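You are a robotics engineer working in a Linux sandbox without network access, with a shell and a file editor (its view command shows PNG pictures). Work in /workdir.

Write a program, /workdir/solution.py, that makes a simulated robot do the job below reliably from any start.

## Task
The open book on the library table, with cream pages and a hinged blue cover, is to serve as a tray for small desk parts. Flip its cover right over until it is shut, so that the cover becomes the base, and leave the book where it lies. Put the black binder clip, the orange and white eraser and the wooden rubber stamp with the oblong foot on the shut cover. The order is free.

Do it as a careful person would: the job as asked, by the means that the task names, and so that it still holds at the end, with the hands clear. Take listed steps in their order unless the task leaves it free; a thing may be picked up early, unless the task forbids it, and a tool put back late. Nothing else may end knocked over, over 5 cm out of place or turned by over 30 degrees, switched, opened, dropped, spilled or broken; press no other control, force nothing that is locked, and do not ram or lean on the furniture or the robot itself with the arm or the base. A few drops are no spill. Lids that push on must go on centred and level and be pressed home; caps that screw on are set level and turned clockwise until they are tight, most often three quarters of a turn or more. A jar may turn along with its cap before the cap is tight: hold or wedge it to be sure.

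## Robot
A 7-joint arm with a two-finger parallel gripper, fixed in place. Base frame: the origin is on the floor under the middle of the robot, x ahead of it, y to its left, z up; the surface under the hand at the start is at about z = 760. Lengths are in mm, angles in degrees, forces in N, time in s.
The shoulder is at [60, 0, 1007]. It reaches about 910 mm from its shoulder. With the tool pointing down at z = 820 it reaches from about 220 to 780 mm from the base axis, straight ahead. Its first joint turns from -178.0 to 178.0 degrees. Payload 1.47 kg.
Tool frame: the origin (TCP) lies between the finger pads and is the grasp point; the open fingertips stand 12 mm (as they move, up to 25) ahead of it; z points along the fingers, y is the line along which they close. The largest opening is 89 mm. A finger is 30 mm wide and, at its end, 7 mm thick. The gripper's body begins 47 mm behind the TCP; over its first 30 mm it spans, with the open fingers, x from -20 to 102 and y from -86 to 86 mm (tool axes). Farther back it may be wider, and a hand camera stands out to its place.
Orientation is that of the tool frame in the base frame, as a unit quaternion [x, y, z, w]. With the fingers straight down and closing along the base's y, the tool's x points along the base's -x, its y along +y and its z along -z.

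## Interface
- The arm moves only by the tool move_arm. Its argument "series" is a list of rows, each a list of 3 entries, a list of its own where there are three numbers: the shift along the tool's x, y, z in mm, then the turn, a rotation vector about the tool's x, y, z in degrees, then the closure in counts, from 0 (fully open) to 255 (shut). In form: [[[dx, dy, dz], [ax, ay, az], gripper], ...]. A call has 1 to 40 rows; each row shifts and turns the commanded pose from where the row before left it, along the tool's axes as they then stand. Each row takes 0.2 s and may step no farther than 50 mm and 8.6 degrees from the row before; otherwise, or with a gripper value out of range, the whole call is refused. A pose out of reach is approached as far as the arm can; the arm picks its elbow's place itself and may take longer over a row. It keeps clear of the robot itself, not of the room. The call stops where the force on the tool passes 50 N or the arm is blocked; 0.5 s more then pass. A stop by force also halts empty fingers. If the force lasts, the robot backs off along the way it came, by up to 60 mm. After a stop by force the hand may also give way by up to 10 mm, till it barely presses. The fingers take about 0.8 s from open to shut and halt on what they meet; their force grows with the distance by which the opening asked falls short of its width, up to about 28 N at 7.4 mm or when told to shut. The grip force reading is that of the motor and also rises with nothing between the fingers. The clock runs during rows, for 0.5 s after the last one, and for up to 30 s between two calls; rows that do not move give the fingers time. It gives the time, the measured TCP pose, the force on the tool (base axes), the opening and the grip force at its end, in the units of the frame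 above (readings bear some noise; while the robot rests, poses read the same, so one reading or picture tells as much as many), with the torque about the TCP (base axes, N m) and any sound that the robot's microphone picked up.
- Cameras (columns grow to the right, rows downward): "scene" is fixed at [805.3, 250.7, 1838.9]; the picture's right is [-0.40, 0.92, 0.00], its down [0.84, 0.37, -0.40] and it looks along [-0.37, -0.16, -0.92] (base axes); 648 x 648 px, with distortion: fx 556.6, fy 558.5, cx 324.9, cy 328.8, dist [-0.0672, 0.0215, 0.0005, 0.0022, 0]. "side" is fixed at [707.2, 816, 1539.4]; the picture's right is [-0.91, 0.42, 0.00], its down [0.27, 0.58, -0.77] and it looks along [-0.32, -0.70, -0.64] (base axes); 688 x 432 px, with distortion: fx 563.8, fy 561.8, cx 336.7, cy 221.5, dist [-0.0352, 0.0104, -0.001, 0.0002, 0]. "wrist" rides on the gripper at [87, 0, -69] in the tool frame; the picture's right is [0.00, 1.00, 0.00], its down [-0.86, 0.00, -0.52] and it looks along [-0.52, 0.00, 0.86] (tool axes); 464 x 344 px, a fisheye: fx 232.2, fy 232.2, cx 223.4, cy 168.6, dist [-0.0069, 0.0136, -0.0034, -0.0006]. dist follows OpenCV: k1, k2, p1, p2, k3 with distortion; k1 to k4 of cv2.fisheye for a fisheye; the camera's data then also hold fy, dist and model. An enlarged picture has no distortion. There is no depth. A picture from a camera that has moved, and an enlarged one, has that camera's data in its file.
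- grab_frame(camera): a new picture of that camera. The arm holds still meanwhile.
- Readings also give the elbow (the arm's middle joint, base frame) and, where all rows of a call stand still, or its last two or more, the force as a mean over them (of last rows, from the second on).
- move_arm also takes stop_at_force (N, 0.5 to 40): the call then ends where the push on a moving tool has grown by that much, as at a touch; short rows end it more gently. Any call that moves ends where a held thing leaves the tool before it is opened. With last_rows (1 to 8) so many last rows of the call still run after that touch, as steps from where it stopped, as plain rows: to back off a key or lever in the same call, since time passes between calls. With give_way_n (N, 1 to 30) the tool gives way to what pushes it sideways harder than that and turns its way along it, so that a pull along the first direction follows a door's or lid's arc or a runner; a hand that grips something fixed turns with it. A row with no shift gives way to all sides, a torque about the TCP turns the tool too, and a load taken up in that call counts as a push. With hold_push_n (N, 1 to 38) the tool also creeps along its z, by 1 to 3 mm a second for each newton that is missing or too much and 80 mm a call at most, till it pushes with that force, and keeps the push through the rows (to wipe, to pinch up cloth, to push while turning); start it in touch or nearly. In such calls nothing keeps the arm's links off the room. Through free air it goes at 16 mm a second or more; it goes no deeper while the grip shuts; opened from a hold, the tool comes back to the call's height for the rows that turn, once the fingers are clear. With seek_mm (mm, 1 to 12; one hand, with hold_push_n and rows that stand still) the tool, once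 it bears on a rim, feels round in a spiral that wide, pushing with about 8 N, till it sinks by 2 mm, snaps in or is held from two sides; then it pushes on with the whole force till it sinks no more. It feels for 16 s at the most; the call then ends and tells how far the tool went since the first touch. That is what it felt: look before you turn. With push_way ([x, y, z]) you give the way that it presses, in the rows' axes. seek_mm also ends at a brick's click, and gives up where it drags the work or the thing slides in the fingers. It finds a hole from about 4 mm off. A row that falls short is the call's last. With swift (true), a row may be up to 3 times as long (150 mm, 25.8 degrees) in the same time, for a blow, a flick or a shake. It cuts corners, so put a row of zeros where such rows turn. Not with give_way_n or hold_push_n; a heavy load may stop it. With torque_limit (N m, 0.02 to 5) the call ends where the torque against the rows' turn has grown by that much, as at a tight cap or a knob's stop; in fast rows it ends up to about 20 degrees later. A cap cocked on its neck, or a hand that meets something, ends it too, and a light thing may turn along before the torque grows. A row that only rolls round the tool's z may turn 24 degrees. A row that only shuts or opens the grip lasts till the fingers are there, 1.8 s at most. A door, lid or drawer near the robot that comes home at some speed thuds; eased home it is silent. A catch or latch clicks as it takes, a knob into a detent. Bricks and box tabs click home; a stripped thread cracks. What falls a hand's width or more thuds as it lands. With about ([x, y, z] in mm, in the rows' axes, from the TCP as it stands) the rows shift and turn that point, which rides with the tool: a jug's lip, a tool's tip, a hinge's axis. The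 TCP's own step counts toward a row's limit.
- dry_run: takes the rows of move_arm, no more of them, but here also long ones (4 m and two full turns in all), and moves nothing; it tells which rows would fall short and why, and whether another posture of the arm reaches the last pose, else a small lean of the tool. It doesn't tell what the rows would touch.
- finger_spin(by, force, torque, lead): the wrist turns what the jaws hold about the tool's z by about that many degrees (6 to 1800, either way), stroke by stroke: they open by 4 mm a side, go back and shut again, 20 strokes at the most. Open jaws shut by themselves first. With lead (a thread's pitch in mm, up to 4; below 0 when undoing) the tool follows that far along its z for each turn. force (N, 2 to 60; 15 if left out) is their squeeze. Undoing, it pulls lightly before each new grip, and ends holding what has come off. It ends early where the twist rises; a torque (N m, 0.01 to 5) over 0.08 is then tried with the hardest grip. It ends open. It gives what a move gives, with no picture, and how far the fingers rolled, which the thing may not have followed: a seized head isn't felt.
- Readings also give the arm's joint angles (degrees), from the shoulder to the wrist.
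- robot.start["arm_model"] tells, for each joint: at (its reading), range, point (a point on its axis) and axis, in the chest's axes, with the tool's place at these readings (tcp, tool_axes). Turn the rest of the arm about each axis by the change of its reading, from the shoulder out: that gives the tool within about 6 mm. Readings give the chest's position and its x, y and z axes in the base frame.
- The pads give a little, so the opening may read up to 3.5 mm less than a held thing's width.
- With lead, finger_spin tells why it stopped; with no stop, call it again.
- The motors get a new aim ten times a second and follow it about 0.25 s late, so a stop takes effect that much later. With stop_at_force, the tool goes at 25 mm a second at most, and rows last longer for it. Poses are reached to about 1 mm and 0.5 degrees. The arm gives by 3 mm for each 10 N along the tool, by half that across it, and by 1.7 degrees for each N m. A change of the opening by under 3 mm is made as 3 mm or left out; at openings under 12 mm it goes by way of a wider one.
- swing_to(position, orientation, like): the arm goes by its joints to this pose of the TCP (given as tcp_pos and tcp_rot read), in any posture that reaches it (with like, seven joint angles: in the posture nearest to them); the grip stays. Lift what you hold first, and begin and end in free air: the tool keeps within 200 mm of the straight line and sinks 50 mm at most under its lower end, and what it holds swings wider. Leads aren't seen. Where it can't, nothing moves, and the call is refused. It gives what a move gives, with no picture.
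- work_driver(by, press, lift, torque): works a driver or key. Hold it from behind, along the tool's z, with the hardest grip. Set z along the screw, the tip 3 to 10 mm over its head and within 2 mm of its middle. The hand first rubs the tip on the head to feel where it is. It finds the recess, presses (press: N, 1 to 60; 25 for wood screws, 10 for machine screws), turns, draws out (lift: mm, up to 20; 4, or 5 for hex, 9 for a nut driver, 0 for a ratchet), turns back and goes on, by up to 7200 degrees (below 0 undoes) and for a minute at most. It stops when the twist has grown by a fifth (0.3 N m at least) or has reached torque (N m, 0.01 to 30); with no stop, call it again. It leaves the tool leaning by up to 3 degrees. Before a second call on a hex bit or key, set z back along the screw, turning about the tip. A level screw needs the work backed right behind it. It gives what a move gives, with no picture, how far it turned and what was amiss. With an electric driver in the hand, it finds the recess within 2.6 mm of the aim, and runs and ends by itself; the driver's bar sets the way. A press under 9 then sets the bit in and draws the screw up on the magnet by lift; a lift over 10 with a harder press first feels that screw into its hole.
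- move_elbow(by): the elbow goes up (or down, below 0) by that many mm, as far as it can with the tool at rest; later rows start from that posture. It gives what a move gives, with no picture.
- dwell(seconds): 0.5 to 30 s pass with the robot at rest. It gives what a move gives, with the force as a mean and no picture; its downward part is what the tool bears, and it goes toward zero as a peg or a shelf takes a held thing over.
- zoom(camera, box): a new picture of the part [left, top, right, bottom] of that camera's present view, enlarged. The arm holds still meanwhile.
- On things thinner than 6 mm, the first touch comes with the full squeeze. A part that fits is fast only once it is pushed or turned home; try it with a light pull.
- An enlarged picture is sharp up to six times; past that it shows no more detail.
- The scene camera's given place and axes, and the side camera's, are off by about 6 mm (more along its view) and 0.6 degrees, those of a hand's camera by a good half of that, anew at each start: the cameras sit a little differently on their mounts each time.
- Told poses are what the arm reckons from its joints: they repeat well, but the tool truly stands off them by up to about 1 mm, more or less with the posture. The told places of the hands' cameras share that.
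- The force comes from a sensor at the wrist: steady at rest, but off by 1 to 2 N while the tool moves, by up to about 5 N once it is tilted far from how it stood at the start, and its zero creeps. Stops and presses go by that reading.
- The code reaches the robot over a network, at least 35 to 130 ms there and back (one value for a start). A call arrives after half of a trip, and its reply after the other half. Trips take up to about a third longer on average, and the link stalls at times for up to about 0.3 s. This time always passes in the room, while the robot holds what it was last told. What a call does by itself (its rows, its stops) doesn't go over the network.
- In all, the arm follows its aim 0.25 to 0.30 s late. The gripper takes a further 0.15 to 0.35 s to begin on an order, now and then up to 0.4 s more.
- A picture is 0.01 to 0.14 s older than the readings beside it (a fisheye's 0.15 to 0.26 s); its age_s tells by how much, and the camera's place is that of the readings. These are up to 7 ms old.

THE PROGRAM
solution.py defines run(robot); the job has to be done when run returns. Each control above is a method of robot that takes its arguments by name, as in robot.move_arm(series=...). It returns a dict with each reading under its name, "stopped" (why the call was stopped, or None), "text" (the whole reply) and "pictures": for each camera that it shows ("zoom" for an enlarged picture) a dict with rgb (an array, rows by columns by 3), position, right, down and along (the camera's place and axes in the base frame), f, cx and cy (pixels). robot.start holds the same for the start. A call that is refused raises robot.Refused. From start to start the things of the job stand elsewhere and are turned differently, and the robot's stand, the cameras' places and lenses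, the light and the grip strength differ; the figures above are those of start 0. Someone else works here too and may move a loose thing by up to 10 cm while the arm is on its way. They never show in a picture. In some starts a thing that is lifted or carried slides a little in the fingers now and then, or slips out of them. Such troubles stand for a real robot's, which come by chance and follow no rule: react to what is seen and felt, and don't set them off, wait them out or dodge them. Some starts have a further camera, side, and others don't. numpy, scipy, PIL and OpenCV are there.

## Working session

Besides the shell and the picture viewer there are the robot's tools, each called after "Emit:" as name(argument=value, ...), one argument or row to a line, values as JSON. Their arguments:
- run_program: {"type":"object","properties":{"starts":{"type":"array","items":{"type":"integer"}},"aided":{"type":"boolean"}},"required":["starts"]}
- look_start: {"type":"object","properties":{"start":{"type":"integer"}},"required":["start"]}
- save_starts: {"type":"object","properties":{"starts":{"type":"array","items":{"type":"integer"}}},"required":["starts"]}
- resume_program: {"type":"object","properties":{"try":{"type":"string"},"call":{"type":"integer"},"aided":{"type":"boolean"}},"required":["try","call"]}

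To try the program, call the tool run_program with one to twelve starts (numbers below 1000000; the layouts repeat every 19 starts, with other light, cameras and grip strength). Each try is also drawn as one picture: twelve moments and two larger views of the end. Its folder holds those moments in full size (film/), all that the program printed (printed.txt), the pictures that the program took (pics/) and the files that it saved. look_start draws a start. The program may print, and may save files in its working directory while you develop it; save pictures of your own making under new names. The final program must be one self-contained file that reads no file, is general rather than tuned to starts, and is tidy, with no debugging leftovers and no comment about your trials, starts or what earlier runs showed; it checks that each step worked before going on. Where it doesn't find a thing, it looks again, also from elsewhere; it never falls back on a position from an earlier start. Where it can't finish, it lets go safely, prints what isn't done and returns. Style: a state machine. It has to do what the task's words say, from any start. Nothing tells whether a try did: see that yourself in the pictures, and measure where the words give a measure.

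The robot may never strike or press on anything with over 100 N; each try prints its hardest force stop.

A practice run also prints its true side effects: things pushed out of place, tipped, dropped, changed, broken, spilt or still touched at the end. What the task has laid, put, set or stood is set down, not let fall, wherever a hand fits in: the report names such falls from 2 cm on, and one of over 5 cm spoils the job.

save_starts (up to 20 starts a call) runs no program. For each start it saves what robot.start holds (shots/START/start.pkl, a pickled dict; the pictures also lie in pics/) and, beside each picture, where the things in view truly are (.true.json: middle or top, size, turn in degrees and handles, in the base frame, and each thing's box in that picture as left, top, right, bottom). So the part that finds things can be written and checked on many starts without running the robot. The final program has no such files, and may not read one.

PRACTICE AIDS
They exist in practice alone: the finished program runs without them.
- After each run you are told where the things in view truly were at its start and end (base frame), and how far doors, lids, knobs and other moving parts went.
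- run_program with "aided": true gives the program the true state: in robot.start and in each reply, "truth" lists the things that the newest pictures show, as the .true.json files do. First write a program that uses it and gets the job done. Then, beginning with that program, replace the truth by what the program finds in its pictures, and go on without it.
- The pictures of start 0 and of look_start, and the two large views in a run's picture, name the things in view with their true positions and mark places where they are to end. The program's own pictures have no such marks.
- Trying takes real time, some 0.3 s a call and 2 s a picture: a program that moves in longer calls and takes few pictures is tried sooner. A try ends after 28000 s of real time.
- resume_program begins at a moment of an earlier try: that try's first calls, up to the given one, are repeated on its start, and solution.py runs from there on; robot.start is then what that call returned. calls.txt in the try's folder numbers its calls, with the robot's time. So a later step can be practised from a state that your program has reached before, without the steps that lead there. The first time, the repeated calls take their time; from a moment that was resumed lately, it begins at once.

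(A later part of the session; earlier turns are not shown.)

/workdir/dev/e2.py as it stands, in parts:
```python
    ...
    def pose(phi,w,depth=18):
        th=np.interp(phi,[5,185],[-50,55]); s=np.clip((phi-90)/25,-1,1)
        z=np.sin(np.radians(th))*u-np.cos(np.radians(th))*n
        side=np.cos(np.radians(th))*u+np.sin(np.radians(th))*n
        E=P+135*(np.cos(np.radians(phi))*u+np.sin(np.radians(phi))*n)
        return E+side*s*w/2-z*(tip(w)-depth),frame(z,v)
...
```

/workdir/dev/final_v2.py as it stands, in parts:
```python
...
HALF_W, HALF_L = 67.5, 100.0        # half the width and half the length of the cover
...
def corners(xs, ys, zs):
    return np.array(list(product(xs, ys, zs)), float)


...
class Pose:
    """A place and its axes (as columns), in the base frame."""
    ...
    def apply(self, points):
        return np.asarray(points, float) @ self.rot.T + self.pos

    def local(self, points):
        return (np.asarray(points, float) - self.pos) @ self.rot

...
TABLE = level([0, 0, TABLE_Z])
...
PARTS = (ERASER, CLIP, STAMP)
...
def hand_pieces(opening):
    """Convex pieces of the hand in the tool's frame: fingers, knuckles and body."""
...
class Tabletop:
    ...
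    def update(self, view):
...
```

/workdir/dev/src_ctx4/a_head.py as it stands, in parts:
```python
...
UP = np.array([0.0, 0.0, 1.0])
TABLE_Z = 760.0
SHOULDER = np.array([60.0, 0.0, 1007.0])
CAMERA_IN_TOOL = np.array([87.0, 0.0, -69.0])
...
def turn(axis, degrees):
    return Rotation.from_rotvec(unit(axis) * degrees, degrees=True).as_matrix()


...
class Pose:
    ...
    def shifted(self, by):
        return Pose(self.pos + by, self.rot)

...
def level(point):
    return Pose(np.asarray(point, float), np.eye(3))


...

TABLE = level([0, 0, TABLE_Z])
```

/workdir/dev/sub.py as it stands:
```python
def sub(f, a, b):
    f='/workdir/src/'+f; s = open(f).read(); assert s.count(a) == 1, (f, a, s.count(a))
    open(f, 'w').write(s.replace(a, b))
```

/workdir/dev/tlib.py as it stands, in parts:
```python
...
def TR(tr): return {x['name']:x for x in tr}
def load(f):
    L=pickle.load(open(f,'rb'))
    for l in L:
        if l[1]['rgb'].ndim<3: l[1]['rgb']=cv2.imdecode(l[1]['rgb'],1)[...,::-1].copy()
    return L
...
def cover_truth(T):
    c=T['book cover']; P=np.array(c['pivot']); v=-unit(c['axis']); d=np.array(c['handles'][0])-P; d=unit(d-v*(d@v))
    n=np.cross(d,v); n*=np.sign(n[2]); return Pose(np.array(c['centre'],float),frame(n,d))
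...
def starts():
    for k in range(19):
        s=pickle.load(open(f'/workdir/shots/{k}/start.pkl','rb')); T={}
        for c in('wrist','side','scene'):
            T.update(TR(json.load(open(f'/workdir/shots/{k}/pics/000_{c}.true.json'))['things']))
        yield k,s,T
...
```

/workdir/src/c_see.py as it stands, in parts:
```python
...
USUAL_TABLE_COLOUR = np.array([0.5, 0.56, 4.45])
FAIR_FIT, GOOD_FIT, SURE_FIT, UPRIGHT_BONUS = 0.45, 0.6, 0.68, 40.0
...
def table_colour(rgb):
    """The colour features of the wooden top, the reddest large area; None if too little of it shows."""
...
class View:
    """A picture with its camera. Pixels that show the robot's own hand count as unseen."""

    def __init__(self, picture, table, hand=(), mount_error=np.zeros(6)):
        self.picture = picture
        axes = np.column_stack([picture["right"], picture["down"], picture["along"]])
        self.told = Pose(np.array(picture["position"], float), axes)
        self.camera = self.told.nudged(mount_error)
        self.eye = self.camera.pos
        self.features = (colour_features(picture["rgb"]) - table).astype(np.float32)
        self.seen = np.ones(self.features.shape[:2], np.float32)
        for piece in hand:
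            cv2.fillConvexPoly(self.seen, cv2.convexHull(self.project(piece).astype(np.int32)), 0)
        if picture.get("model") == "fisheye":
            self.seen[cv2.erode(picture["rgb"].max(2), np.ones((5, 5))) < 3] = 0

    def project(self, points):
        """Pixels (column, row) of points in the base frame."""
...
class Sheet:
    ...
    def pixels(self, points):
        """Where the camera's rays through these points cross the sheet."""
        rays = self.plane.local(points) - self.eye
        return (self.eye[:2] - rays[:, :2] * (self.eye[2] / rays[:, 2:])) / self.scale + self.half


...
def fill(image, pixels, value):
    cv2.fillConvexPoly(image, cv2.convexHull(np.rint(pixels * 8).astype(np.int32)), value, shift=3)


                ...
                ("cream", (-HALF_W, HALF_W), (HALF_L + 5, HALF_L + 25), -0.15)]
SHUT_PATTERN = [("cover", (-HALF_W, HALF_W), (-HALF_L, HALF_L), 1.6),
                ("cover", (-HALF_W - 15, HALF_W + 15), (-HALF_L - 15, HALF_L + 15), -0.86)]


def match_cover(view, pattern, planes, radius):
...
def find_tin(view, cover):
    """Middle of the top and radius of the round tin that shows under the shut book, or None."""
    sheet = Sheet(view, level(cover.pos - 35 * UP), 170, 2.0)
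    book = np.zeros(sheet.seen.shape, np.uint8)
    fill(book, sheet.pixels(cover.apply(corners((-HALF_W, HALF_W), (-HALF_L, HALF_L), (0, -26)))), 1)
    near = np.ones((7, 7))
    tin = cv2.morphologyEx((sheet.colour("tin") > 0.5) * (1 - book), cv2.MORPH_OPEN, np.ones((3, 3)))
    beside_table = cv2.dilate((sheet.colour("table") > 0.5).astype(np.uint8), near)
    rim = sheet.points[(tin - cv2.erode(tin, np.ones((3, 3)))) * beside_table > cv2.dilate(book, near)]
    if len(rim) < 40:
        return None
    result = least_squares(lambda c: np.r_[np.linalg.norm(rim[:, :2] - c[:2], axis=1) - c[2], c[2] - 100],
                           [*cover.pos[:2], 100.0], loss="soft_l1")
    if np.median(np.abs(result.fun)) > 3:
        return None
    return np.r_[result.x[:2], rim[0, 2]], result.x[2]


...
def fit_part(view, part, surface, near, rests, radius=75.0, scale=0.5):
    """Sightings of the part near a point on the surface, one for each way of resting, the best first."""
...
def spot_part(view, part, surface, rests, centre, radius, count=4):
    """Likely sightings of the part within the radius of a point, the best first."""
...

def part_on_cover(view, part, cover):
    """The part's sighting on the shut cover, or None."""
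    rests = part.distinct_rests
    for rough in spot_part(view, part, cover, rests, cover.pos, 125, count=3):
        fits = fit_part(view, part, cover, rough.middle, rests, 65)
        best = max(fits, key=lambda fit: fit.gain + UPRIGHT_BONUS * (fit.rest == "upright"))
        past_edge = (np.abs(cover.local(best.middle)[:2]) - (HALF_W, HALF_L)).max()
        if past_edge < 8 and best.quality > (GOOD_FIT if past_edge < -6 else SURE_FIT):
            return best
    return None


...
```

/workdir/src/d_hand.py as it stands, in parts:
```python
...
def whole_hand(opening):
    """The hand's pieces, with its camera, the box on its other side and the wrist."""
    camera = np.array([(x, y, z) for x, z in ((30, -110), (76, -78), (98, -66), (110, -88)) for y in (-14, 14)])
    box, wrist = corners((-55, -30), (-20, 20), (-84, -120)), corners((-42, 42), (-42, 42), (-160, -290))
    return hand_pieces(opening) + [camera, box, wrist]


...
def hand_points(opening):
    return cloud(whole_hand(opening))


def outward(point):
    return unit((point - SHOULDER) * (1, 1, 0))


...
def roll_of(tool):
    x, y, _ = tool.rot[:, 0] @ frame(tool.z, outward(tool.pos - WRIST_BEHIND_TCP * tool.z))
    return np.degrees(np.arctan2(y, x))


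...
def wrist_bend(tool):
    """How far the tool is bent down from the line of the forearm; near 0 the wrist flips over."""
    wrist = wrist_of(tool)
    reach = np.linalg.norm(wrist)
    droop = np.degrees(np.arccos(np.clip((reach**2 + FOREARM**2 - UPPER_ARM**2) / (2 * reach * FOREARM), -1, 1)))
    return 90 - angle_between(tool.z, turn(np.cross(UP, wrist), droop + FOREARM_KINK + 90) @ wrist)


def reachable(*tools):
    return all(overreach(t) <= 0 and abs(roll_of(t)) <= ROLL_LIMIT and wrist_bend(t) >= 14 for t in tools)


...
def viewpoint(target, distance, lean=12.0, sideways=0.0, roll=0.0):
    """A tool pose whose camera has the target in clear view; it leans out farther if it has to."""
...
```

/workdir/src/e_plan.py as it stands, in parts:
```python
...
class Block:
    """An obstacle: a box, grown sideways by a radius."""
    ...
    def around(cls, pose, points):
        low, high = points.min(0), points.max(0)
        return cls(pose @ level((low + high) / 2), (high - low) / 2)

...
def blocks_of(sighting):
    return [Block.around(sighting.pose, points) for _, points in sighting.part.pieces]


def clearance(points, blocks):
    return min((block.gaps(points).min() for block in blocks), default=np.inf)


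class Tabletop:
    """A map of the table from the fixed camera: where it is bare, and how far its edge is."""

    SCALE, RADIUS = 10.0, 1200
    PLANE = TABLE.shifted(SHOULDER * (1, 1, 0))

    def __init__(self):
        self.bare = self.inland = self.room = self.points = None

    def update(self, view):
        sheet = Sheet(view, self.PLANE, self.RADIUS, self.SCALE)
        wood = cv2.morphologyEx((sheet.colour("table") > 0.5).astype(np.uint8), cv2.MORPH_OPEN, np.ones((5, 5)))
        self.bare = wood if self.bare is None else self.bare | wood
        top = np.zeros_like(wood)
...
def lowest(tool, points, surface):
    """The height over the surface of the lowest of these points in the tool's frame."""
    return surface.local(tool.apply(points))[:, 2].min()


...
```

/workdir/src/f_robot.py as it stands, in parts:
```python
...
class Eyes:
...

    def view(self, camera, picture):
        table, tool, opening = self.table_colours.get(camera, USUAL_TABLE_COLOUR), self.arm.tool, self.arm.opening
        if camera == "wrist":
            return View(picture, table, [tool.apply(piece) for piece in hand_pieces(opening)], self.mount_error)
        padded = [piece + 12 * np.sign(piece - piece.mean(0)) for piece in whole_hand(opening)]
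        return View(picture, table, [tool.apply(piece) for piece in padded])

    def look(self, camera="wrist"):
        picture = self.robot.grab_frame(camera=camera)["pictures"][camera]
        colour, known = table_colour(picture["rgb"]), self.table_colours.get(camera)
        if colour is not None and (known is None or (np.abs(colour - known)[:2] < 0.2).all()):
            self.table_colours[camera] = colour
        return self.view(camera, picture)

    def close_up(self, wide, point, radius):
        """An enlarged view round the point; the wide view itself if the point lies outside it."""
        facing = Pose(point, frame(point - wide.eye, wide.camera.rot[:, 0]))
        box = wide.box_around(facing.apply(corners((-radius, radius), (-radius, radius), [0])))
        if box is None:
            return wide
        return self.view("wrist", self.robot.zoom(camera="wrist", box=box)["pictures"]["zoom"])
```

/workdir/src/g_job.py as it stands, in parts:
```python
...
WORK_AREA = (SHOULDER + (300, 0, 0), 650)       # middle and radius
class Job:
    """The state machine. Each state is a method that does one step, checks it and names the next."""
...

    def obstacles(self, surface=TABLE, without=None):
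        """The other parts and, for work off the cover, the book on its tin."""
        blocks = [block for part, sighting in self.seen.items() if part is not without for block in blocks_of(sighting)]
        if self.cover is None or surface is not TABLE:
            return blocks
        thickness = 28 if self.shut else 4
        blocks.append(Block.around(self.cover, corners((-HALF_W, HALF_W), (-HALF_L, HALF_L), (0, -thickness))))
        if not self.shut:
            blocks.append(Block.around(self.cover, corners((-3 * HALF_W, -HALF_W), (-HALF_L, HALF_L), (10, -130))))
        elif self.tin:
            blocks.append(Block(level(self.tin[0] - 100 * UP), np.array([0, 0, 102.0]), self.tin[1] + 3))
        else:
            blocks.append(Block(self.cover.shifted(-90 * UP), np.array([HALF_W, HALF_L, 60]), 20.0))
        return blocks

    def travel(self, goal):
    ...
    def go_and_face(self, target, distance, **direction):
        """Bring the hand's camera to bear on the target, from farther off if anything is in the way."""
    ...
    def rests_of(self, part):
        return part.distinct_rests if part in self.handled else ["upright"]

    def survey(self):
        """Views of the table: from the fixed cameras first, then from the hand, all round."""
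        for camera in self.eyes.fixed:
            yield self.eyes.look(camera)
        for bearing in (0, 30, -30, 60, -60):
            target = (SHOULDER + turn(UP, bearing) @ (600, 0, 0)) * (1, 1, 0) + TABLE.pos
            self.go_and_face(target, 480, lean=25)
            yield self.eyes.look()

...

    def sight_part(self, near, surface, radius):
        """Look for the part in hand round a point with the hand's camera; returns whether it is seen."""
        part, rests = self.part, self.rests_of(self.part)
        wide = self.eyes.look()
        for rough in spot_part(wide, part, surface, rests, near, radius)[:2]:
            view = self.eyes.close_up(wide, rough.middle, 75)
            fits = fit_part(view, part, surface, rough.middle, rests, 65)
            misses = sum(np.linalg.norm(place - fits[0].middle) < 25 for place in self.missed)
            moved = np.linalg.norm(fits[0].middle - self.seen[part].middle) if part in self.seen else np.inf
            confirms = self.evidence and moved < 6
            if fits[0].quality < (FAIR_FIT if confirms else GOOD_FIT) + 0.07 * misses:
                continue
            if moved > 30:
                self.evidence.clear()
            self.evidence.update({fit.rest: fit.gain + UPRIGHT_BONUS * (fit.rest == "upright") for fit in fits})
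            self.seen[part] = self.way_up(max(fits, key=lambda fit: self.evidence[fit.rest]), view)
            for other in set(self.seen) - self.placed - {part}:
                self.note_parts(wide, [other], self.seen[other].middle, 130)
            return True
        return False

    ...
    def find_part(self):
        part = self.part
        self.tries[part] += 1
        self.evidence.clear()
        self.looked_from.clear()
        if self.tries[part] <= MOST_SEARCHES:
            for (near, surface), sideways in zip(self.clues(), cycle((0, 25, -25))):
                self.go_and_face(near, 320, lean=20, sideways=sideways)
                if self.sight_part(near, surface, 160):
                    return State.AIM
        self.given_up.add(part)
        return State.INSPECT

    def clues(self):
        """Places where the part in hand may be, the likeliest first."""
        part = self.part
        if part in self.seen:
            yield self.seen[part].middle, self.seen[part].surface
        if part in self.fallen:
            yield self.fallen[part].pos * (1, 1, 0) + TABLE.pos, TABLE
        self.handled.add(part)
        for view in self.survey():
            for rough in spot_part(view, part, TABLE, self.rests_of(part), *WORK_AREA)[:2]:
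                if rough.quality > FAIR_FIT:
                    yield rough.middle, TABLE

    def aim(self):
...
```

```bash
cd /workdir
cd dev && python - <<'E'
from sub import sub
sub('c_see.py', """        for piece in hand:
            cv2.fillConvexPoly(self.seen, cv2.convexHull(self.project(piece).astype(np.int32)), 0)
        if picture.get("model") == "fisheye":
            self.seen[cv2.erode(picture["rgb"].max(2), np.ones((5, 5))) < 3] = 0
""", """        for piece in screens:
            cv2.fillConvexPoly(self.seen, cv2.convexHull(self.project(piece).astype(np.int32)), 0)
        if picture.get("model") == "fisheye":
            self.seen[cv2.erode(picture["rgb"].max(2), np.ones((5, 5))) < 3] = 0
""")
sub('c_see.py', """    \"\"\"A picture with its camera. Pixels that show the robot's own hand count as unseen.\"\"\"

    def __init__(self, picture, table, hand=(), mount_error=np.zeros(6)):
""", """    \"\"\"A picture with its camera. Pixels behind the screens (convex sets of points) count as unseen.\"\"\"

    def __init__(self, picture, table, screens=(), mount_error=np.zeros(6)):
""")
E
cat > t27.py <<'E'
from tlib import *
# false positives beside the book, with the book masked, in wide wrist views after the book is shut
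BOOK=corners(np.linspace(-HALF_W,HALF_W,5),np.linspace(-HALF_L,HALF_L,5),(0,-26))
n=0
for d in sys.argv[1:]:
  for f in sorted(glob.glob(f'/workdir/runs/{d}/log.pkl')):
    L=load(f); T={}; ref=None; cover=None
    for k,(tag,pic,tr,o,p,R,m) in enumerate(L):
        T.update(TR(tr))
        if tag=='inspect zoom' and 'book cover' in TR(tr): cover=cover_truth(TR(tr))
        if 'zoom' in tag or tag in('scene','side'): continue
        r=table_colour(pic['rgb'])
        if r is not None and (ref is None or (np.abs(r-ref)[:2]<.2).all()): ref=r
        if cover is None or not tag.startswith(('find_part','aim')): continue
        part=[q for q in PARTS if q.name in tag][0]
        v=View(pic,ref,[Pose(p,R).apply(x) for x in hand_pieces(o)]+[cover.apply(BOOK)],m); n+=1
        for s in spot_part(v,part,TABLE,part.distinct_rests,cover.pos,190)[:2]:
            if np.linalg.norm((s.middle-cover.pos)[:2])<190 and s.quality>.38:
                e=np.linalg.norm(s.middle-T[part.name]['centre']) if part.name in T else 999
                if e>30 or s.quality<.62: print('FALSE' if e>30 else 'true ',f.split('/')[-2],k,part.name[:5],s.rest,round(s.quality,2),cover.local(s.middle).round()[:2],round(e),'tin',round(np.linalg.norm((s.middle-T['biscuit tin']['centre'])[:2])) if 'biscuit tin' in T else '',flush=True)
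print(n,'views')
E
(timeout 550 python t27.py '030_*' '025_*' > /tmp/a1.txt 2>&1 & timeout 550 python t27.py '029_*' > /tmp/a2.txt 2>&1; wait); cat /tmp/a1.txt /tmp/a2.txt | awk '{print $1,$4}' | sort | uniq -c; cat /tmp/a1.txt /tmp/a2.txt | grep -E "FALSE|views|Error" | head -70
```

```text
      1 173 
      1 242 
     77 FALSE binde
      8 FALSE erase
      2 FALSE rubbe
     37 true binde
      1 true erase
     17 true rubbe
FALSE 030_start71 38 binde back 0.4 [56. 40.] 134 tin 94
FALSE 030_start71 45 binde left side 0.78 [40. 63.] 390 tin 99
FALSE 030_start73 40 binde back 0.46 [56. 37.] 296 tin 91
FALSE 030_start73 40 binde back 0.38 [56. 38.] 296 tin 91
FALSE 030_start73 42 binde back 0.39 [71. 19.] 273 tin 94
FALSE 030_start73 49 binde back 0.39 [50. 53.] 202 tin 98
FALSE 030_start73 51 binde left side 0.43 [21. 71.] 235 tin 97
FALSE 030_start73 51 binde left side 0.42 [24. 72.] 233 tin 99
FALSE 030_start73 90 rubbe label down 0.46 [105.  60.] 39 tin 143
FALSE 030_start73 90 rubbe label down 0.46 [105.  60.] 39 tin 143
FALSE 030_start74 33 binde left side 0.48 [20. 67.] 216 tin 93
FALSE 030_start74 46 binde upright 0.5 [108. -22.] 33 tin 121
FALSE 030_start74 46 binde upright 0.5 [107. -22.] 34 tin 120
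FALSE 030_start74 57 binde left side 0.44 [ 67. -66.] 91 tin 93
FALSE 030_start74 57 binde left side 0.43 [75. 30.] 48 tin 101
FALSE 030_start74 69 binde upright 0.51 [108. -20.] 31 tin 121
FALSE 030_start74 71 binde back 0.62 [110. -13.] 30 tin 124
FALSE 030_start74 76 binde upright 0.55 [107. -21.] 32 tin 119
FALSE 030_start74 84 binde back 0.5 [109. -12.] 30 tin 123
FALSE 030_start74 89 binde back 0.4 [-64. -67.] 197 tin 71
FALSE 030_start74 91 binde upright 0.71 [112. -22.] 33 tin 124
FALSE 030_start74 93 binde back 0.47 [108. -17.] 33 tin 122
FALSE 030_start75 23 erase upright 0.79 [94. 43.] 67 tin 123
FALSE 030_start75 42 erase upright 0.81 [195.  32.] 94 tin 214
FALSE 030_start75 44 erase upright 0.89 [194.  31.] 95 tin 213
FALSE 030_start75 60 binde left side 0.46 [46. 78.] 447 tin 115
FALSE 030_start75 60 binde left side 0.45 [46. 78.] 446 tin 115
FALSE 030_start75 69 binde upright 0.5 [22. 62.] 256 tin 87
FALSE 030_start75 69 binde upright 0.38 [ 49. -54.] 253 tin 72
FALSE 030_start75 71 binde back 0.4 [63. 46.] 214 tin 103
FALSE 025_start61 31 binde back 0.48 [41. 58.] 233 tin 97
FALSE 025_start61 33 binde left side 0.41 [ 86. -36.] 207 tin 101
FALSE 025_start61 43 binde upright 0.42 [ 54. -45.] 129 tin 72
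FALSE 025_start61 48 binde left side 0.42 [69. 32.] 54 tin 97
FALSE 025_start61 52 binde back 0.4 [-104.    4.] 172 tin 94
FALSE 025_start62 31 binde left side 0.44 [  28. -100.] 315 tin 93
FALSE 025_start62 31 binde left side 0.4 [36. 53.] 362 tin 88
FALSE 025_start64 31 erase upright 0.8 [137.  39.] 33 tin 160
FALSE 025_start64 33 erase upright 0.8 [137.  39.] 32 tin 160
FALSE 025_start64 54 binde back 0.45 [69. 26.] 237 tin 95
FALSE 025_start64 54 binde back 0.39 [  22. -100.] 224 tin 89
FALSE 025_start64 71 binde back 0.38 [53. 50.] 128 tin 98
FALSE 025_start64 73 binde back 0.58 [73. -6.] 113 tin 88
FALSE 025_start64 73 binde back 0.56 [77. -2.] 114 tin 93
FALSE 025_start64 76 binde left side 0.46 [ 73. -23.] 121 tin 86
FALSE 025_start64 78 binde back 0.41 [ 73. -51.] 118 tin 92
FALSE 025_start64 78 binde back 0.4 [53. 50.] 128 tin 98
FALSE 025_start64 83 binde back 0.42 [52. 51.] 129 tin 98
FALSE 025_start64 83 binde back 0.39 [ 74. -53.] 119 tin 93
FALSE 025_start65 36 binde left side 0.45 [42. 46.] 429 tin 86
FALSE 025_start65 36 binde left side 0.45 [39. 46.] 432 tin 84
FALSE 025_start65 47 binde upright 0.42 [46. 46.] 121 tin 87
242 views
FALSE 029_start71 53 binde back 0.43 [66. 26.] 118 tin 93
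FALSE 029_start71 60 binde back 0.42 [55. 45.] 152 tin 96
FALSE 029_start72 47 binde back 0.46 [-60. -56.] 345 tin 60
FALSE 029_start72 47 binde left side 0.45 [46. 41.] 275 tin 85
FALSE 029_start72 49 binde left side 0.44 [ 60. -89.] 224 tin 102
FALSE 029_start73 37 erase upright 0.84 [115.  47.] 31 tin 143
FALSE 029_start73 42 erase upright 0.84 [114.  47.] 32 tin 142
FALSE 029_start73 47 erase upright 0.85 [114.  46.] 32 tin 142
FALSE 029_start73 57 binde back 0.6 [49. 62.] 316 tin 105
FALSE 029_start74 38 binde left side 0.5 [21. 68.] 215 tin 94
FALSE 029_start74 43 binde left side 0.45 [ 36. -73.] 233 tin 74
FALSE 029_start74 45 binde left side 0.44 [15. 72.] 251 tin 96
FALSE 029_start74 52 binde upright 0.88 [ 66. 131.] 32 tin 171
FALSE 029_start74 52 binde back 0.47 [ 82. -44.] 157 tin 99
FALSE 029_start74 59 binde back 0.45 [68. 10.] 83 tin 88
FALSE 029_start74 64 binde upright 0.84 [ 79. 112.] 30 tin 161
FALSE 029_start75 37 binde left side 0.4 [53. 76.] 439 tin 117
```

```bash
cd /workdir/dev && grep -n "eyes\.view\|\.view(" ../src/*.py hook.py x*.py; python - <<'E'
from sub import sub
sub('c_see.py', """        self.picture = picture
""", """        self.picture, self.table, self.screens = picture, table, screens
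""")
sub('f_robot.py', """    def view(self, camera, picture):
        table, tool, opening = self.table_colours.get(camera, USUAL_TABLE_COLOUR), self.arm.tool, self.arm.opening
        if camera == "wrist":
            return View(picture, table, [tool.apply(piece) for piece in hand_pieces(opening)], self.mount_error)
        padded = [piece + 12 * np.sign(piece - piece.mean(0)) for piece in whole_hand(opening)]
        return View(picture, table, [tool.apply(piece) for piece in padded])

    def look(self, camera="wrist"):
        picture = self.robot.grab_frame(camera=camera)["pictures"][camera]
        colour, known = table_colour(picture["rgb"]), self.table_colours.get(camera)
        if colour is not None and (known is None or (np.abs(colour - known)[:2] < 0.2).all()):
            self.table_colours[camera] = colour
        return self.view(camera, picture)
""", """    def look(self, camera="wrist", screens=()):
        \"\"\"A new view, in which the robot's own hand and the screens hide what lies behind them.\"\"\"
        picture = self.robot.grab_frame(camera=camera)["pictures"][camera]
        colour, known = table_colour(picture["rgb"]), self.table_colours.get(camera)
        if colour is not None and (known is None or (np.abs(colour - known)[:2] < 0.2).all()):
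            self.table_colours[camera] = colour
        table, tool, opening = self.table_colours.get(camera, USUAL_TABLE_COLOUR), self.arm.tool, self.arm.opening
        if camera == "wrist":
            return View(picture, table, [*map(tool.apply, hand_pieces(opening)), *screens], self.mount_error)
        padded = [piece + 12 * np.sign(piece - piece.mean(0)) for piece in whole_hand(opening)]
        return View(picture, table, [*map(tool.apply, padded), *screens])
""")
sub('f_robot.py', """        return self.view("wrist", self.robot.zoom(camera="wrist", box=box)["pictures"]["zoom"])
""", """        picture = self.robot.zoom(camera="wrist", box=box)["pictures"]["zoom"]
        return View(picture, wide.table, wide.screens, self.mount_error)
""")
sub('c_see.py', """        past_edge = (np.abs(cover.local(best.middle)[:2]) - (HALF_W, HALF_L)).max()
        if past_edge < 8 and best.quality > (GOOD_FIT if past_edge < -6 else SURE_FIT):
""", """        if past_edge(best) < 8 and best.quality > (GOOD_FIT if past_edge(best) < -6 else SURE_FIT):
""")
sub('c_see.py', """def part_on_cover(view, part, cover):
""", """def past_edge(sighting):
    \"\"\"How far the middle of a part on the cover lies outside the cover's outline; below 0 inside it.\"\"\"
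    return (np.abs(sighting.surface.local(sighting.middle)[:2]) - (HALF_W, HALF_L)).max()


def part_on_cover(view, part, cover):
""")
sub('c_see.py', """        fill(book, sheet.pixels(cover.apply(corners((-HALF_W, HALF_W), (-HALF_L, HALF_L), (0, -26)))), 1)
""".lstrip(' ').join(['    ','']), """    fill(book, sheet.pixels(cover.apply(SHUT_BOOK)), 1)
""")
sub('c_see.py', """SHUT_PATTERN = [("cover", (-HALF_W, HALF_W), (-HALF_L, HALF_L), 1.6),
                ("cover", (-HALF_W - 15, HALF_W + 15), (-HALF_L - 15, HALF_L + 15), -0.86)]
""", """SHUT_PATTERN = [("cover", (-HALF_W, HALF_W), (-HALF_L, HALF_L), 1.6),
                ("cover", (-HALF_W - 15, HALF_W + 15), (-HALF_L - 15, HALF_L + 15), -0.86)]
SHUT_BOOK = corners(np.linspace(-HALF_W, HALF_W, 5), np.linspace(-HALF_L, HALF_L, 5), (0, -26))
""")
sub('g_job.py', """    def obstacles(self, surface=TABLE, without=None):
        \"\"\"The other parts and, for work off the cover, the book on its tin.\"\"\"
        blocks = [block for part, sighting in self.seen.items() if part is not without for block in blocks_of(sighting)]
        if self.cover is None or surface is not TABLE:
            return blocks
        thickness = 28 if self.shut else 4
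        blocks.append(Block.around(self.cover, corners((-HALF_W, HALF_W), (-HALF_L, HALF_L), (0, -thickness))))
        if not self.shut:
            blocks.append(Block.around(self.cover, corners((-3 * HALF_W, -HALF_W), (-HALF_L, HALF_L), (10, -130))))
        elif self.tin:
            blocks.append(Block(level(self.tin[0] - 100 * UP), np.array([0, 0, 102.0]), self.tin[1] + 3))
        else:
            blocks.append(Block(self.cover.shifted(-90 * UP), np.array([HALF_W, HALF_L, 60]), 20.0))
        return blocks
""", """    def book_blocks(self):
        \"\"\"The book and what it lies on.\"\"\"
        thickness = 28 if self.shut else 4
        top = Block.around(self.cover, corners((-HALF_W, HALF_W), (-HALF_L, HALF_L), (0, -thickness)))
        if not self.shut:
            return [top, Block.around(self.cover, corners((-3 * HALF_W, -HALF_W), (-HALF_L, HALF_L), (10, -130)))]
        if self.tin:
            return [top, Block(level(self.tin[0] - 100 * UP), np.array([0, 0, 102.0]), self.tin[1] + 3)]
        return [top, Block(self.cover.shifted(-90 * UP), np.array([HALF_W, HALF_L, 60]), 20.0)]

    def obstacles(self, surface=TABLE, without=None):
        \"\"\"The other parts and, for work off the cover, the book on its tin.\"\"\"
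        blocks = [block for part, sighting in self.seen.items() if part is not without for block in blocks_of(sighting)]
        return blocks + self.book_blocks() if self.cover is not None and surface is TABLE else blocks

    def can_be(self, sighting):
        \"\"\"Whether a part can lie so: over the cover if it rests on that, else outside the tin.\"\"\"
        if sighting.surface is not TABLE:
            return past_edge(sighting) < 8
        return clearance(sighting.pose.apply(sighting.part.pieces[0][1]), self.book_blocks()) > -10
""")
E
cat > t27.py <<'E'
from tlib import *
# false positives beside the book, with the book masked, in wrist views after the book is shut
n=0
for d in sys.argv[1:]:
  for f in sorted(glob.glob(f'/workdir/runs/{d}/log.pkl')):
    L=load(f); T={}; ref=None; cover=None
    for k,(tag,pic,tr,o,p,R,m) in enumerate(L):
        T.update(TR(tr))
        if tag=='inspect zoom' and 'book cover' in TR(tr): cover=cover_truth(TR(tr))
        if 'zoom' in tag or tag in('scene','side'): continue
        r=table_colour(pic['rgb'])
        if r is not None and (ref is None or (np.abs(r-ref)[:2]<.2).all()): ref=r
        if cover is None or not tag.startswith(('find_part','aim')): continue
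        job=Job.__new__(Job); job.cover=cover; job.shut=True; c=cover.pos+(-43,-12,-35); job.tin=(c,97.)
        part=[q for q in PARTS if q.name in tag][0]
        v=View(pic,ref,[Pose(p,R).apply(x) for x in hand_pieces(o)]+[cover.apply(SHUT_BOOK)],m); n+=1
        for s in spot_part(v,part,TABLE,part.distinct_rests,cover.pos,190):
            if np.linalg.norm((s.middle-cover.pos)[:2])<190 and s.quality>.38:
                e=np.linalg.norm(s.middle-T[part.name]['centre']) if part.name in T else 999
                g=clearance(s.pose.apply(part.pieces[0][1]),job.book_blocks())
                print('FALSE' if e>42 else 'true ',f.split('/')[-2],k,part.name[:5],s.rest.replace(' ','_'),round(s.quality,2),round(g),round(e),cover.local(s.middle).round()[:2],flush=True)
print(n,'views')
E
(timeout 550 python t27.py '030_*' '025_*' > /tmp/a1.txt 2>&1 & timeout 550 python t27.py '029_*' '018_*' > /tmp/a2.txt 2>&1; wait); cat /tmp/a1.txt /tmp/a2.txt | awk '{print $1,$4,($7>-10?"ok":"impossible")}' | sort | uniq -c; cat /tmp/a1.txt /tmp/a2.txt | awk '$1=="FALSE" && $7>-14'; echo; cat /tmp/a1.txt /tmp/a2.txt | awk '$1=="true" && $7<0'
```

```text
../src/f_robot.py:138:        return self.view(camera, picture)
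../src/f_robot.py:146:        return self.view("wrist", self.robot.zoom(camera="wrist", box=box)["pictures"]["zoom"])
      1 242  impossible
      1 271  impossible
     92 FALSE binde impossible
     19 FALSE binde ok
      3 FALSE erase ok
    104 true binde ok
     49 true erase ok
     95 true rubbe ok
FALSE 030_start71 45 binde left_side 0.78 -5 390 [40. 63.]
FALSE 030_start73 40 binde back 0.46 -13 296 [56. 37.]
FALSE 030_start73 49 binde back 0.39 -13 202 [50. 53.]
FALSE 030_start73 51 binde left_side 0.43 -7 235 [21. 71.]
FALSE 030_start73 51 binde left_side 0.42 -4 233 [24. 72.]
FALSE 030_start74 33 binde left_side 0.48 -11 216 [20. 67.]
FALSE 030_start74 57 binde left_side 0.44 -5 91 [ 67. -66.]
FALSE 030_start74 57 binde left_side 0.43 -4 48 [75. 30.]
FALSE 030_start75 23 erase upright 0.79 11 67 [94. 43.]
FALSE 030_start75 42 erase upright 0.81 87 94 [195.  32.]
FALSE 030_start75 44 erase upright 0.89 87 95 [194.  31.]
FALSE 030_start75 60 binde left_side 0.46 -11 447 [46. 78.]
FALSE 030_start75 60 binde left_side 0.45 -11 446 [46. 78.]
FALSE 030_start75 60 binde left_side 0.45 -8 443 [43. 49.]
FALSE 030_start75 71 binde back 0.4 -8 214 [63. 46.]
FALSE 030_start75 71 binde back 0.39 -13 226 [52. 42.]
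FALSE 025_start61 31 binde back 0.48 -10 233 [41. 58.]
FALSE 025_start61 33 binde left_side 0.41 -13 207 [ 86. -36.]
FALSE 025_start61 48 binde left_side 0.42 -3 54 [69. 32.]
FALSE 025_start62 31 binde left_side 0.4 -9 362 [36. 53.]
FALSE 025_start64 71 binde back 0.38 -12 128 [53. 50.]
FALSE 025_start64 78 binde back 0.4 -12 128 [53. 50.]
FALSE 025_start65 36 binde left_side 0.45 -12 429 [42. 46.]
FALSE 025_start65 36 binde left_side 0.45 -13 432 [39. 46.]
FALSE 025_start65 36 binde left_side 0.44 -11 427 [44. 46.]
FALSE 025_start65 36 binde left_side 0.44 -11 428 [43. 46.]
FALSE 025_start65 47 binde upright 0.42 -11 121 [46. 46.]
FALSE 029_start72 47 binde left_side 0.45 -12 275 [46. 41.]
FALSE 029_start72 47 binde left_side 0.39 -13 275 [46. 40.]
FALSE 029_start72 81 binde back 0.4 13 133 [22. 95.]
FALSE 029_start73 57 binde back 0.6 -7 316 [49. 62.]
FALSE 029_start74 38 binde left_side 0.5 -9 215 [21. 68.]
FALSE 029_start74 43 binde left_side 0.42 -6 251 [15. 73.]
FALSE 029_start74 45 binde left_side 0.44 -8 251 [15. 72.]
FALSE 029_start74 45 binde left_side 0.43 -8 252 [14. 72.]
FALSE 029_start75 37 binde left_side 0.4 -9 439 [53. 76.]
FALSE 029_start75 37 binde left_side 0.4 -9 442 [43. 48.]
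FALSE 029_start75 37 binde left_side 0.39 -10 452 [41. 80.]
FALSE 029_start75 48 binde left_side 0.43 -12 211 [ 74. -65.]
FALSE 029_start75 50 binde left_side 0.39 -10 262 [ 36. -97.]
FALSE 029_start75 52 binde back 0.44 -11 206 [40. 68.]
FALSE 029_start76 54 binde left_side 0.6 -10 378 [44. 47.]
FALSE 029_start76 54 binde left_side 0.59 -10 379 [43. 48.]
FALSE 029_start78 36 binde left_side 0.41 -11 430 [16. 67.]
FALSE 018_start40 42 binde left_side 0.39 -5 117 [58. 40.]
FALSE 018_start41 33 binde back 0.45 -13 144 [41. 59.]
FALSE 018_start42 39 binde back 0.4 -7 222 [51. 60.]

true  030_start73 79 rubbe upright 0.51 -1 17 [99. 41.]
true  030_start73 88 rubbe upright 0.5 -3 18 [97. 41.]
true  025_start61 43 binde upright 0.42 -5 9 [44. 75.]
true  025_start61 48 binde upright 0.41 -4 30 [68. 60.]
true  025_start61 48 binde upright 0.38 -8 27 [60. 57.]
true  025_start61 50 binde back 0.41 -5 28 [62. 63.]
true  025_start61 50 binde back 0.39 -2 24 [58. 66.]
```

```bash
cd /workdir/dev && python - <<'E'
from sub import sub
sub('g_job.py', """        \"\"\"Whether a part can lie so: over the cover if it rests on that, else outside the tin.\"\"\"
        if sighting.surface is not TABLE:
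            return past_edge(sighting) < 8
        return clearance(sighting.pose.apply(sighting.part.pieces[0][1]), self.book_blocks()) > -10
""", """        \"\"\"Whether a part can lie so: over the cover if it rests on that, else outside the tin.\"\"\"
        if sighting.surface is not TABLE:
            return past_edge(sighting) < 8
        return clearance(sighting.pose.apply(sighting.part.pieces[0][1]), self.book_blocks()) > -4
""")
sub('g_job.py', """    def sight_part(self, near, surface, radius):
        \"\"\"Look for the part in hand round a point with the hand's camera; returns whether it is seen.\"\"\"
        part, rests = self.part, self.rests_of(self.part)
        wide = self.eyes.look()
        for rough in spot_part(wide, part, surface, rests, near, radius)[:2]:
            view = self.eyes.close_up(wide, rough.middle, 75)
            fits = fit_part(view, part, surface, rough.middle, rests, 65)
            misses = sum(np.linalg.norm(place - fits[0].middle) < 25 for place in self.missed)
            moved = np.linalg.norm(fits[0].middle - self.seen[part].middle) if part in self.seen else np.inf
            confirms = self.evidence and moved < 6
            if fits[0].quality < (FAIR_FIT if confirms else GOOD_FIT) + 0.07 * misses:
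                continue
            if moved > 30:
""", """    def believes(self, fit, moved):
        \"\"\"Whether to take a fit, so far from the last sighting, for the part in hand.

        A fair fit will do where it confirms the last one, or where the part has fallen beside the
        book, which may shade it or hold it askew.
        \"\"\"
        confirms = self.evidence and moved < 6
        hemmed_in = fit.part in self.fallen and fit.surface is TABLE and clearance([fit.middle], self.book_blocks()) < 50
        misses = sum(np.linalg.norm(place - fit.middle) < 25 for place in self.missed)
        return self.can_be(fit) and fit.quality >= (FAIR_FIT if confirms or hemmed_in else GOOD_FIT) + 0.07 * misses

    def sight_part(self, near, surface, radius):
        \"\"\"Look for the part in hand round a point with the hand's camera; returns whether it is seen.\"\"\"
        part, rests = self.part, self.rests_of(self.part)
        wide = self.eyes.look(screens=[self.cover.apply(SHUT_BOOK)] if surface is TABLE else [])
        for rough in sorted(spot_part(wide, part, surface, rests, near, radius), key=self.can_be, reverse=True)[:2]:
            view = self.eyes.close_up(wide, rough.middle, 75)
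            fits = fit_part(view, part, surface, rough.middle, rests, 65)
            moved = np.linalg.norm(fits[0].middle - self.seen[part].middle) if part in self.seen else np.inf
            if not self.believes(fits[0], moved):
                continue
            if moved > 30:
""")
sub('g_job.py', """            for (near, surface), sideways in zip(self.clues(), cycle((0, 25, -25))):
""", """            for near, surface, sideways in self.clues():
""")
sub('g_job.py', """        \"\"\"Places where the part in hand may be, the likeliest first.\"\"\"
        part = self.part
        if part in self.seen:
            yield self.seen[part].middle, self.seen[part].surface
        if part in self.fallen:
            yield self.fallen[part].pos * (1, 1, 0) + TABLE.pos, TABLE
        self.handled.add(part)
        for view in self.survey():
            for rough in spot_part(view, part, TABLE, self.rests_of(part), *WORK_AREA)[:2]:
                if rough.quality > FAIR_FIT:
                    yield rough.middle, TABLE
""", """        \"\"\"Where the part in hand may be, the likeliest first: (place, surface, from how far aside to look).\"\"\"
        part, sides = self.part, cycle((0, 25, -25))
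        if part in self.seen:
            yield self.seen[part].middle, self.seen[part].surface, next(sides)
        if part in self.fallen:
            yield below(self.fallen[part].pos), TABLE, next(sides)
            under_book = below(self.cover.pos + 70 * outward(self.cover.pos))
            if np.linalg.norm(below(self.fallen[part].pos) - under_book) < 220:
                yield from ((under_book, TABLE, side) for side in (45, -45))
        self.handled.add(part)
        for view in self.survey():
            for rough in spot_part(view, part, TABLE, self.rests_of(part), *WORK_AREA)[:2]:
                if rough.quality > FAIR_FIT:
                    yield rough.middle, TABLE, next(sides)
""")
sub('g_job.py', """            target = (SHOULDER + turn(UP, bearing) @ (600, 0, 0)) * (1, 1, 0) + TABLE.pos
            self.go_and_face(target, 480, lean=25)
""", """            self.go_and_face(below(SHOULDER + turn(UP, bearing) @ (600, 0, 0)), 480, lean=25)
""")
sub('a_head.py', """TABLE = level([0, 0, TABLE_Z])
""", """def below(point):
    \"\"\"The point of the table that lies straight under this one.\"\"\"
    return np.array([*point[:2], TABLE_Z])


TABLE = level([0, 0, TABLE_Z])
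""")
sub('e_plan.py', """    PLANE = TABLE.shifted(SHOULDER * (1, 1, 0))
""", """    PLANE = level(below(SHOULDER))
""")
E
cat > t28.py <<'E'
from tlib import *
for k,s,T in starts():
    if k%3: continue
    c=cover_truth(T); cover=c@Pose(np.array([-135,0,5.]),np.eye(3))
    job=Job.__new__(Job); job.seen={}; job.cover=cover; job.shut=True; job.tin=(cover.pos+(-43,-12,-35),97.)
    ub=below(cover.pos+70*outward(cover.pos)); shape=hand_points(89); b=job.obstacles()
    for side in (25,45,-45):
        d=320
        while clearance(viewpoint(ub,d,lean=20,sideways=side).apply(shape),b)<45: d+=30
        t=viewpoint(ub,d,lean=20,sideways=side)
        print(k,cover.pos.round(),side,d,'tcp',t.pos.round(),'eye',t.apply(CAMERA_IN_TOOL).round(),'low',round(lowest(t,shape,TABLE)),'bend',round(wrist_bend(t)),'roll',round(roll_of(t)),reachable(t))
E
python t28.py; awk 'length>120{print FILENAME": "FNR}' ../src/*.py
```

```text
0 [488. 282. 895.] 25 320 tcp [536. 200. 964.] eye [ 606.  199. 1050.] low 167 bend 37 roll -22 True
0 [488. 282. 895.] 45 320 tcp [571. 147. 919.] eye [656. 123. 986.] low 111 bend 36 roll -26 True
0 [488. 282. 895.] -45 320 tcp [396. 412. 919.] eye [407. 500. 986.] low 111 bend 36 roll 26 True
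3 [417. 352. 895.] 25 320 tcp [480. 281. 964.] eye [ 549.  294. 1050.] low 167 bend 37 roll -23 True
3 [417. 352. 895.] 45 320 tcp [525. 236. 919.] eye [613. 229. 986.] low 111 bend 36 roll -26 True
3 [417. 352. 895.] -45 320 tcp [301. 462. 919.] eye [296. 550. 986.] low 111 bend 36 roll 26 True
6 [452. 246. 895.] 25 320 tcp [498. 163. 964.] eye [ 569.  160. 1050.] low 167 bend 38 roll -25 True
6 [452. 246. 895.] 45 320 tcp [532. 109. 919.] eye [617.  83. 986.] low 111 bend 38 roll -28 True
6 [452. 246. 895.] -45 320 tcp [363. 378. 919.] eye [376. 466. 986.] low 111 bend 38 roll 28 True
9 [452. 317. 895.] 25 320 tcp [508. 240. 964.] eye [ 578.  246. 1050.] low 167 bend 37 roll -23 True
9 [452. 317. 895.] 45 320 tcp [548. 191. 919.] eye [635. 175. 986.] low 111 bend 36 roll -26 True
9 [452. 317. 895.] -45 320 tcp [348. 438. 919.] eye [351. 526. 986.] low 111 bend 36 roll 26 True
12 [523. 317. 895.] 25 320 tcp [572. 236. 964.] eye [ 643.  236. 1050.] low 167 bend 38 roll -20 True
12 [523. 317. 895.] 45 320 tcp [608. 183. 919.] eye [694. 161. 986.] low 111 bend 36 roll -24 True
12 [523. 317. 895.] -45 320 tcp [428. 446. 919.] eye [439. 534. 986.] low 111 bend 36 roll 24 True
15 [417. 353. 895.] 25 320 tcp [480. 282. 964.] eye [ 549.  295. 1050.] low 167 bend 37 roll -23 True
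15 [417. 353. 895.] 45 320 tcp [525. 237. 919.] eye [613. 230. 986.] low 111 bend 36 roll -26 True
15 [417. 353. 895.] -45 320 tcp [301. 463. 919.] eye [295. 551. 986.] low 111 bend 36 roll 26 True
18 [452. 317. 895.] 25 320 tcp [508. 240. 964.] eye [ 578.  246. 1050.] low 167 bend 37 roll -23 True
18 [452. 317. 895.] 45 320 tcp [548. 191. 919.] eye [635. 175. 986.] low 111 bend 36 roll -26 True
18 [452. 317. 895.] -45 320 tcp [348. 438. 919.] eye [351. 526. 986.] low 111 bend 36 roll 26 True
../src/g_job.py: 154
```

```bash
cd /workdir/dev && python - <<'E'
from sub import sub
sub('g_job.py', """        confirms = self.evidence and moved < 6
        hemmed_in = fit.part in self.fallen and fit.surface is TABLE and clearance([fit.middle], self.book_blocks()) < 50
        misses = sum(np.linalg.norm(place - fit.middle) < 25 for place in self.missed)
        return self.can_be(fit) and fit.quality >= (FAIR_FIT if confirms or hemmed_in else GOOD_FIT) + 0.07 * misses
""", """        beside_book = fit.surface is TABLE and clearance([fit.middle], self.book_blocks()) < 50
        enough = FAIR_FIT if (self.evidence and moved < 6) or (beside_book and fit.part in self.fallen) else GOOD_FIT
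        misses = sum(np.linalg.norm(place - fit.middle) < 25 for place in self.missed)
        return self.can_be(fit) and fit.quality >= enough + 0.07 * misses
""")
E
awk 'length>120{print FILENAME": "FNR}' ../src/*.py; python - <<'E'
import json
for k in (0,3,15):
    T={}
    for c in('wrist','side','scene'):
        try: T.update({x['name']:x for x in json.load(open(f'/workdir/shots/{k}/pics/000_{c}.true.json'))['things']})
        except FileNotFoundError: pass
    print(k,[(n,x.get('centre'),x.get('size')) for n,x in T.items() if x.get('centre') and x['centre'][2]>800 and n not in('lid',)][:14])
E
./build.sh dev/hook.py dev/x2.py
```

```text
0 [('book cover', [390.0, 375.0, 883.0], None), ('book', [481.0, 281.0, 870.0], [135.0, 200.0, 23.0]), ('biscuit tin', [443.0, 267.0, 802.0], [196.0, 196.0, 85.0])]
3 [('book cover', [319.0, 445.0, 883.0], None), ('book', [411.0, 351.0, 870.0], [135.0, 200.0, 23.0])]
15 [('book cover', [319.0, 446.0, 883.0], None)]
1788 solution.py
```

Emit:
run_program(
  starts=[71,73,74],
  aided=true,
)

```text
start 71: the program ran to its end; ended at 360 s after 218 calls; force stops 0; side effects: binder clip tipped; picture: runs/031_start71/film.png
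truly, at the start (base frame, mm): book cover middle [354.0, 410.0, 883.0], turned to 185.0 degrees (shut 0.0, open 185.0); binder clip middle [520.0, 164.0, 768.0], turned 161.0 degrees; eraser middle [765.0, -8.0, 766.0], turned -90.0 degrees; rubber stamp middle [644.0, 82.0, 799.0], turned 137.0 degrees
truly, at the end (base frame, mm): book cover middle [451.0, 314.0, 882.0], turned to -0.0 degrees (shut 0.0, open 185.0); binder clip middle [411.0, 278.0, 896.0], turned 45.0 degrees; eraser middle [490.0, 356.0, 878.0], turned -45.0 degrees; rubber stamp middle [459.0, 321.0, 921.0], turned 138.0 degrees; book middle [446.0, 315.0, 869.0], turned -46.0 degrees; lid middle [408.0, 302.0, 847.0], turned -45.0 degrees; biscuit tin middle [408.0, 302.0, 802.0], turned -45.0 degrees
truly, parts that move: book cover turns from 0 (shut) to 185 (open) degrees: 185 at the start, -0 to 185 on the way, -0 at the end; left table drawer slides from 0 (shut) to 281 (open) mm: 0 at the start, 0 to 0 on the way, 0 at the end; kitchen scale tare button slides from 0 (shut) to 2 (open) mm: -0 at the start, -0 to -0 on the way, -0 at the end; kettle switch turns from 0 (shut) to 14 (open) degrees: 0 at the start, 0 to 0 on the way, 0 at the end
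GRIP: the eraser was not between the fingers
drop eraser row 3/22 at [747.0, 61.0, 800.0] yaw -80 -> [783.0, -16.0, 766.0] yaw -86.0 tilt 0
CARRY: the part slipped out of the fingers
drop binder row 18/30 at [466.0, 265.0, 911.0] yaw 174 -> [704.0, 145.0, 762.0] yaw 266.0 tilt 166
CARRY: the part slipped out of the fingers
drop rubber row 8/15 at [562.0, 270.0, 891.0] yaw -44 -> [533.0, 305.0, 782.0] yaw -50.0 tilt 108
CARRY: the part slipped out of the fingers
GRIP: the rubber stamp was not between the fingers
Done: the book is shut, with all three parts on it.
pr fb ca sh in fp ai ai gr fp ai ai gr ca re in fp ai ai gr ca se in fp ai ai gr ca re in fp ai ai gr ca se in fp ai ai gr ca re in fp ai ai gr ca se fp ai fp ai gr fp ai gr ca se fp ai ai gr ca se in

start 73: the program ran to its end; ended at 422 s after 245 calls; force stops 0; side effects: none; picture: runs/031_start73/film.png
truly, at the start (base frame, mm): book cover middle [319.0, 375.0, 883.0], turned to 185.0 degrees (shut 0.0, open 185.0); binder clip middle [513.0, -32.0, 768.0], turned 86.0 degrees; eraser middle [602.0, -78.0, 766.0], turned 72.0 degrees; rubber stamp middle [510.0, 190.0, 799.0], turned -48.0 degrees
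truly, at the end (base frame, mm): book cover middle [416.0, 279.0, 882.0], turned to -0.0 degrees (shut 0.0, open 185.0); binder clip middle [377.0, 243.0, 902.0], turned 45.0 degrees; eraser middle [455.0, 320.0, 878.0], turned 135.0 degrees; rubber stamp middle [423.0, 284.0, 921.0], turned 133.0 degrees; book middle [411.0, 280.0, 869.0], turned -46.0 degrees; lid middle [373.0, 267.0, 847.0], turned -45.0 degrees; biscuit tin middle [373.0, 267.0, 802.0], turned -45.0 degrees
truly, parts that move: book cover turns from 0 (shut) to 185 (open) degrees: 185 at the start, -0 to 185 on the way, -0 at the end; kitchen scale tare button slides from 0 (shut) to 2 (open) mm: -0 at the start, -0 to -0 on the way, -0 at the end
drop eraser row 27/33 at [486.0, 287.0, 888.0] yaw -35 -> [602.0, -78.0, 766.0] yaw 70.0 tilt 0
CARRY: the part slipped out of the fingers
GRIP: the eraser was not between the fingers
drop binder row 4/13 at [532.0, 132.0, 859.0] yaw 156 -> [517.0, 72.0, 768.0] yaw 190.0 tilt 0
CARRY: the part slipped out of the fingers
drop rubber row 5/10 at [459.0, 259.0, 899.0] yaw 134 -> [563.0, 120.0, 782.0] yaw 125.0 tilt 108
CARRY: the part slipped out of the fingers
CARRY: the part slipped out of the fingers
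Done: the book is shut, with all three parts on it.
pr fb ca sh in fp ai ai gr ca re in fp ai ai gr ca se fp ai ai gr ca se fp ai ai gr ca se fp ai ai gr fp ai ai gr ca se in fp ai ai gr ca re in fp ai ai gr ca se in fp ai ai gr ca re in fp ai ai gr ca se fp ai ai gr ca re in fp ai ai gr ca se in

start 74: the program ran to its end; ended at 379 s after 214 calls; force stops 0; side effects: none; picture: runs/031_start74/film.png
truly, at the start (base frame, mm): book cover middle [354.0, 481.0, 883.0], turned to 185.0 degrees (shut 0.0, open 185.0); binder clip middle [522.0, 197.0, 768.0], turned -76.0 degrees; eraser middle [774.0, 34.0, 766.0], turned -78.0 degrees; rubber stamp middle [582.0, 272.0, 799.0], turned 68.0 degrees
truly, at the end (base frame, mm): book cover middle [451.0, 385.0, 882.0], turned to -0.0 degrees (shut 0.0, open 185.0); binder clip middle [413.0, 349.0, 902.0], turned 45.0 degrees; eraser middle [493.0, 425.0, 878.0], turned -46.0 degrees; rubber stamp middle [459.0, 392.0, 921.0], turned -39.0 degrees; book middle [446.0, 386.0, 869.0], turned -46.0 degrees; lid middle [408.0, 373.0, 847.0], turned -45.0 degrees; biscuit tin middle [408.0, 373.0, 802.0], turned -45.0 degrees
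truly, parts that move: book cover turns from 0 (shut) to 185 (open) degrees: 185 at the start, -0 to 185 on the way, -0 at the end; left table drawer slides from 0 (shut) to 281 (open) mm: 0 at the start, 0 to 0 on the way, 0 at the end; kitchen scale tare button slides from 0 (shut) to 2 (open) mm: -0 at the start, -0 to -0 on the way, -0 at the end; kettle switch turns from 0 (shut) to 14 (open) degrees: 0 at the start, 0 to 0 on the way, 0 at the end
drop eraser row 9/21 at [641.0, 299.0, 800.0] yaw -59 -> [678.0, 246.0, 771.0] yaw -34.0 tilt 90
CARRY: the part slipped out of the fingers
drop binder row 11/18 at [483.0, 332.0, 910.0] yaw -31 -> [521.0, 192.0, 768.0] yaw 239.0 tilt 0
CARRY: the part slipped out of the fingers
drop rubber row 5/16 at [551.0, 343.0, 899.0] yaw -83 -> [658.0, 223.0, 782.0] yaw -42.0 tilt 108
CARRY: the part slipped out of the fingers
GRIP: the rubber stamp was not between the fingers
Done: the book is shut, with all three parts on it.
pr fb ca sh in fp ai ai gr ca re in fp ai ai gr ca se fp ai ai gr ca se in fp ai ai gr ca re in fp ai ai gr ca se in fp ai ai gr ca re in fp ai ai gr ca se fp ai fp ai gr fp ai gr ca se fp ai ai gr ca se in
```

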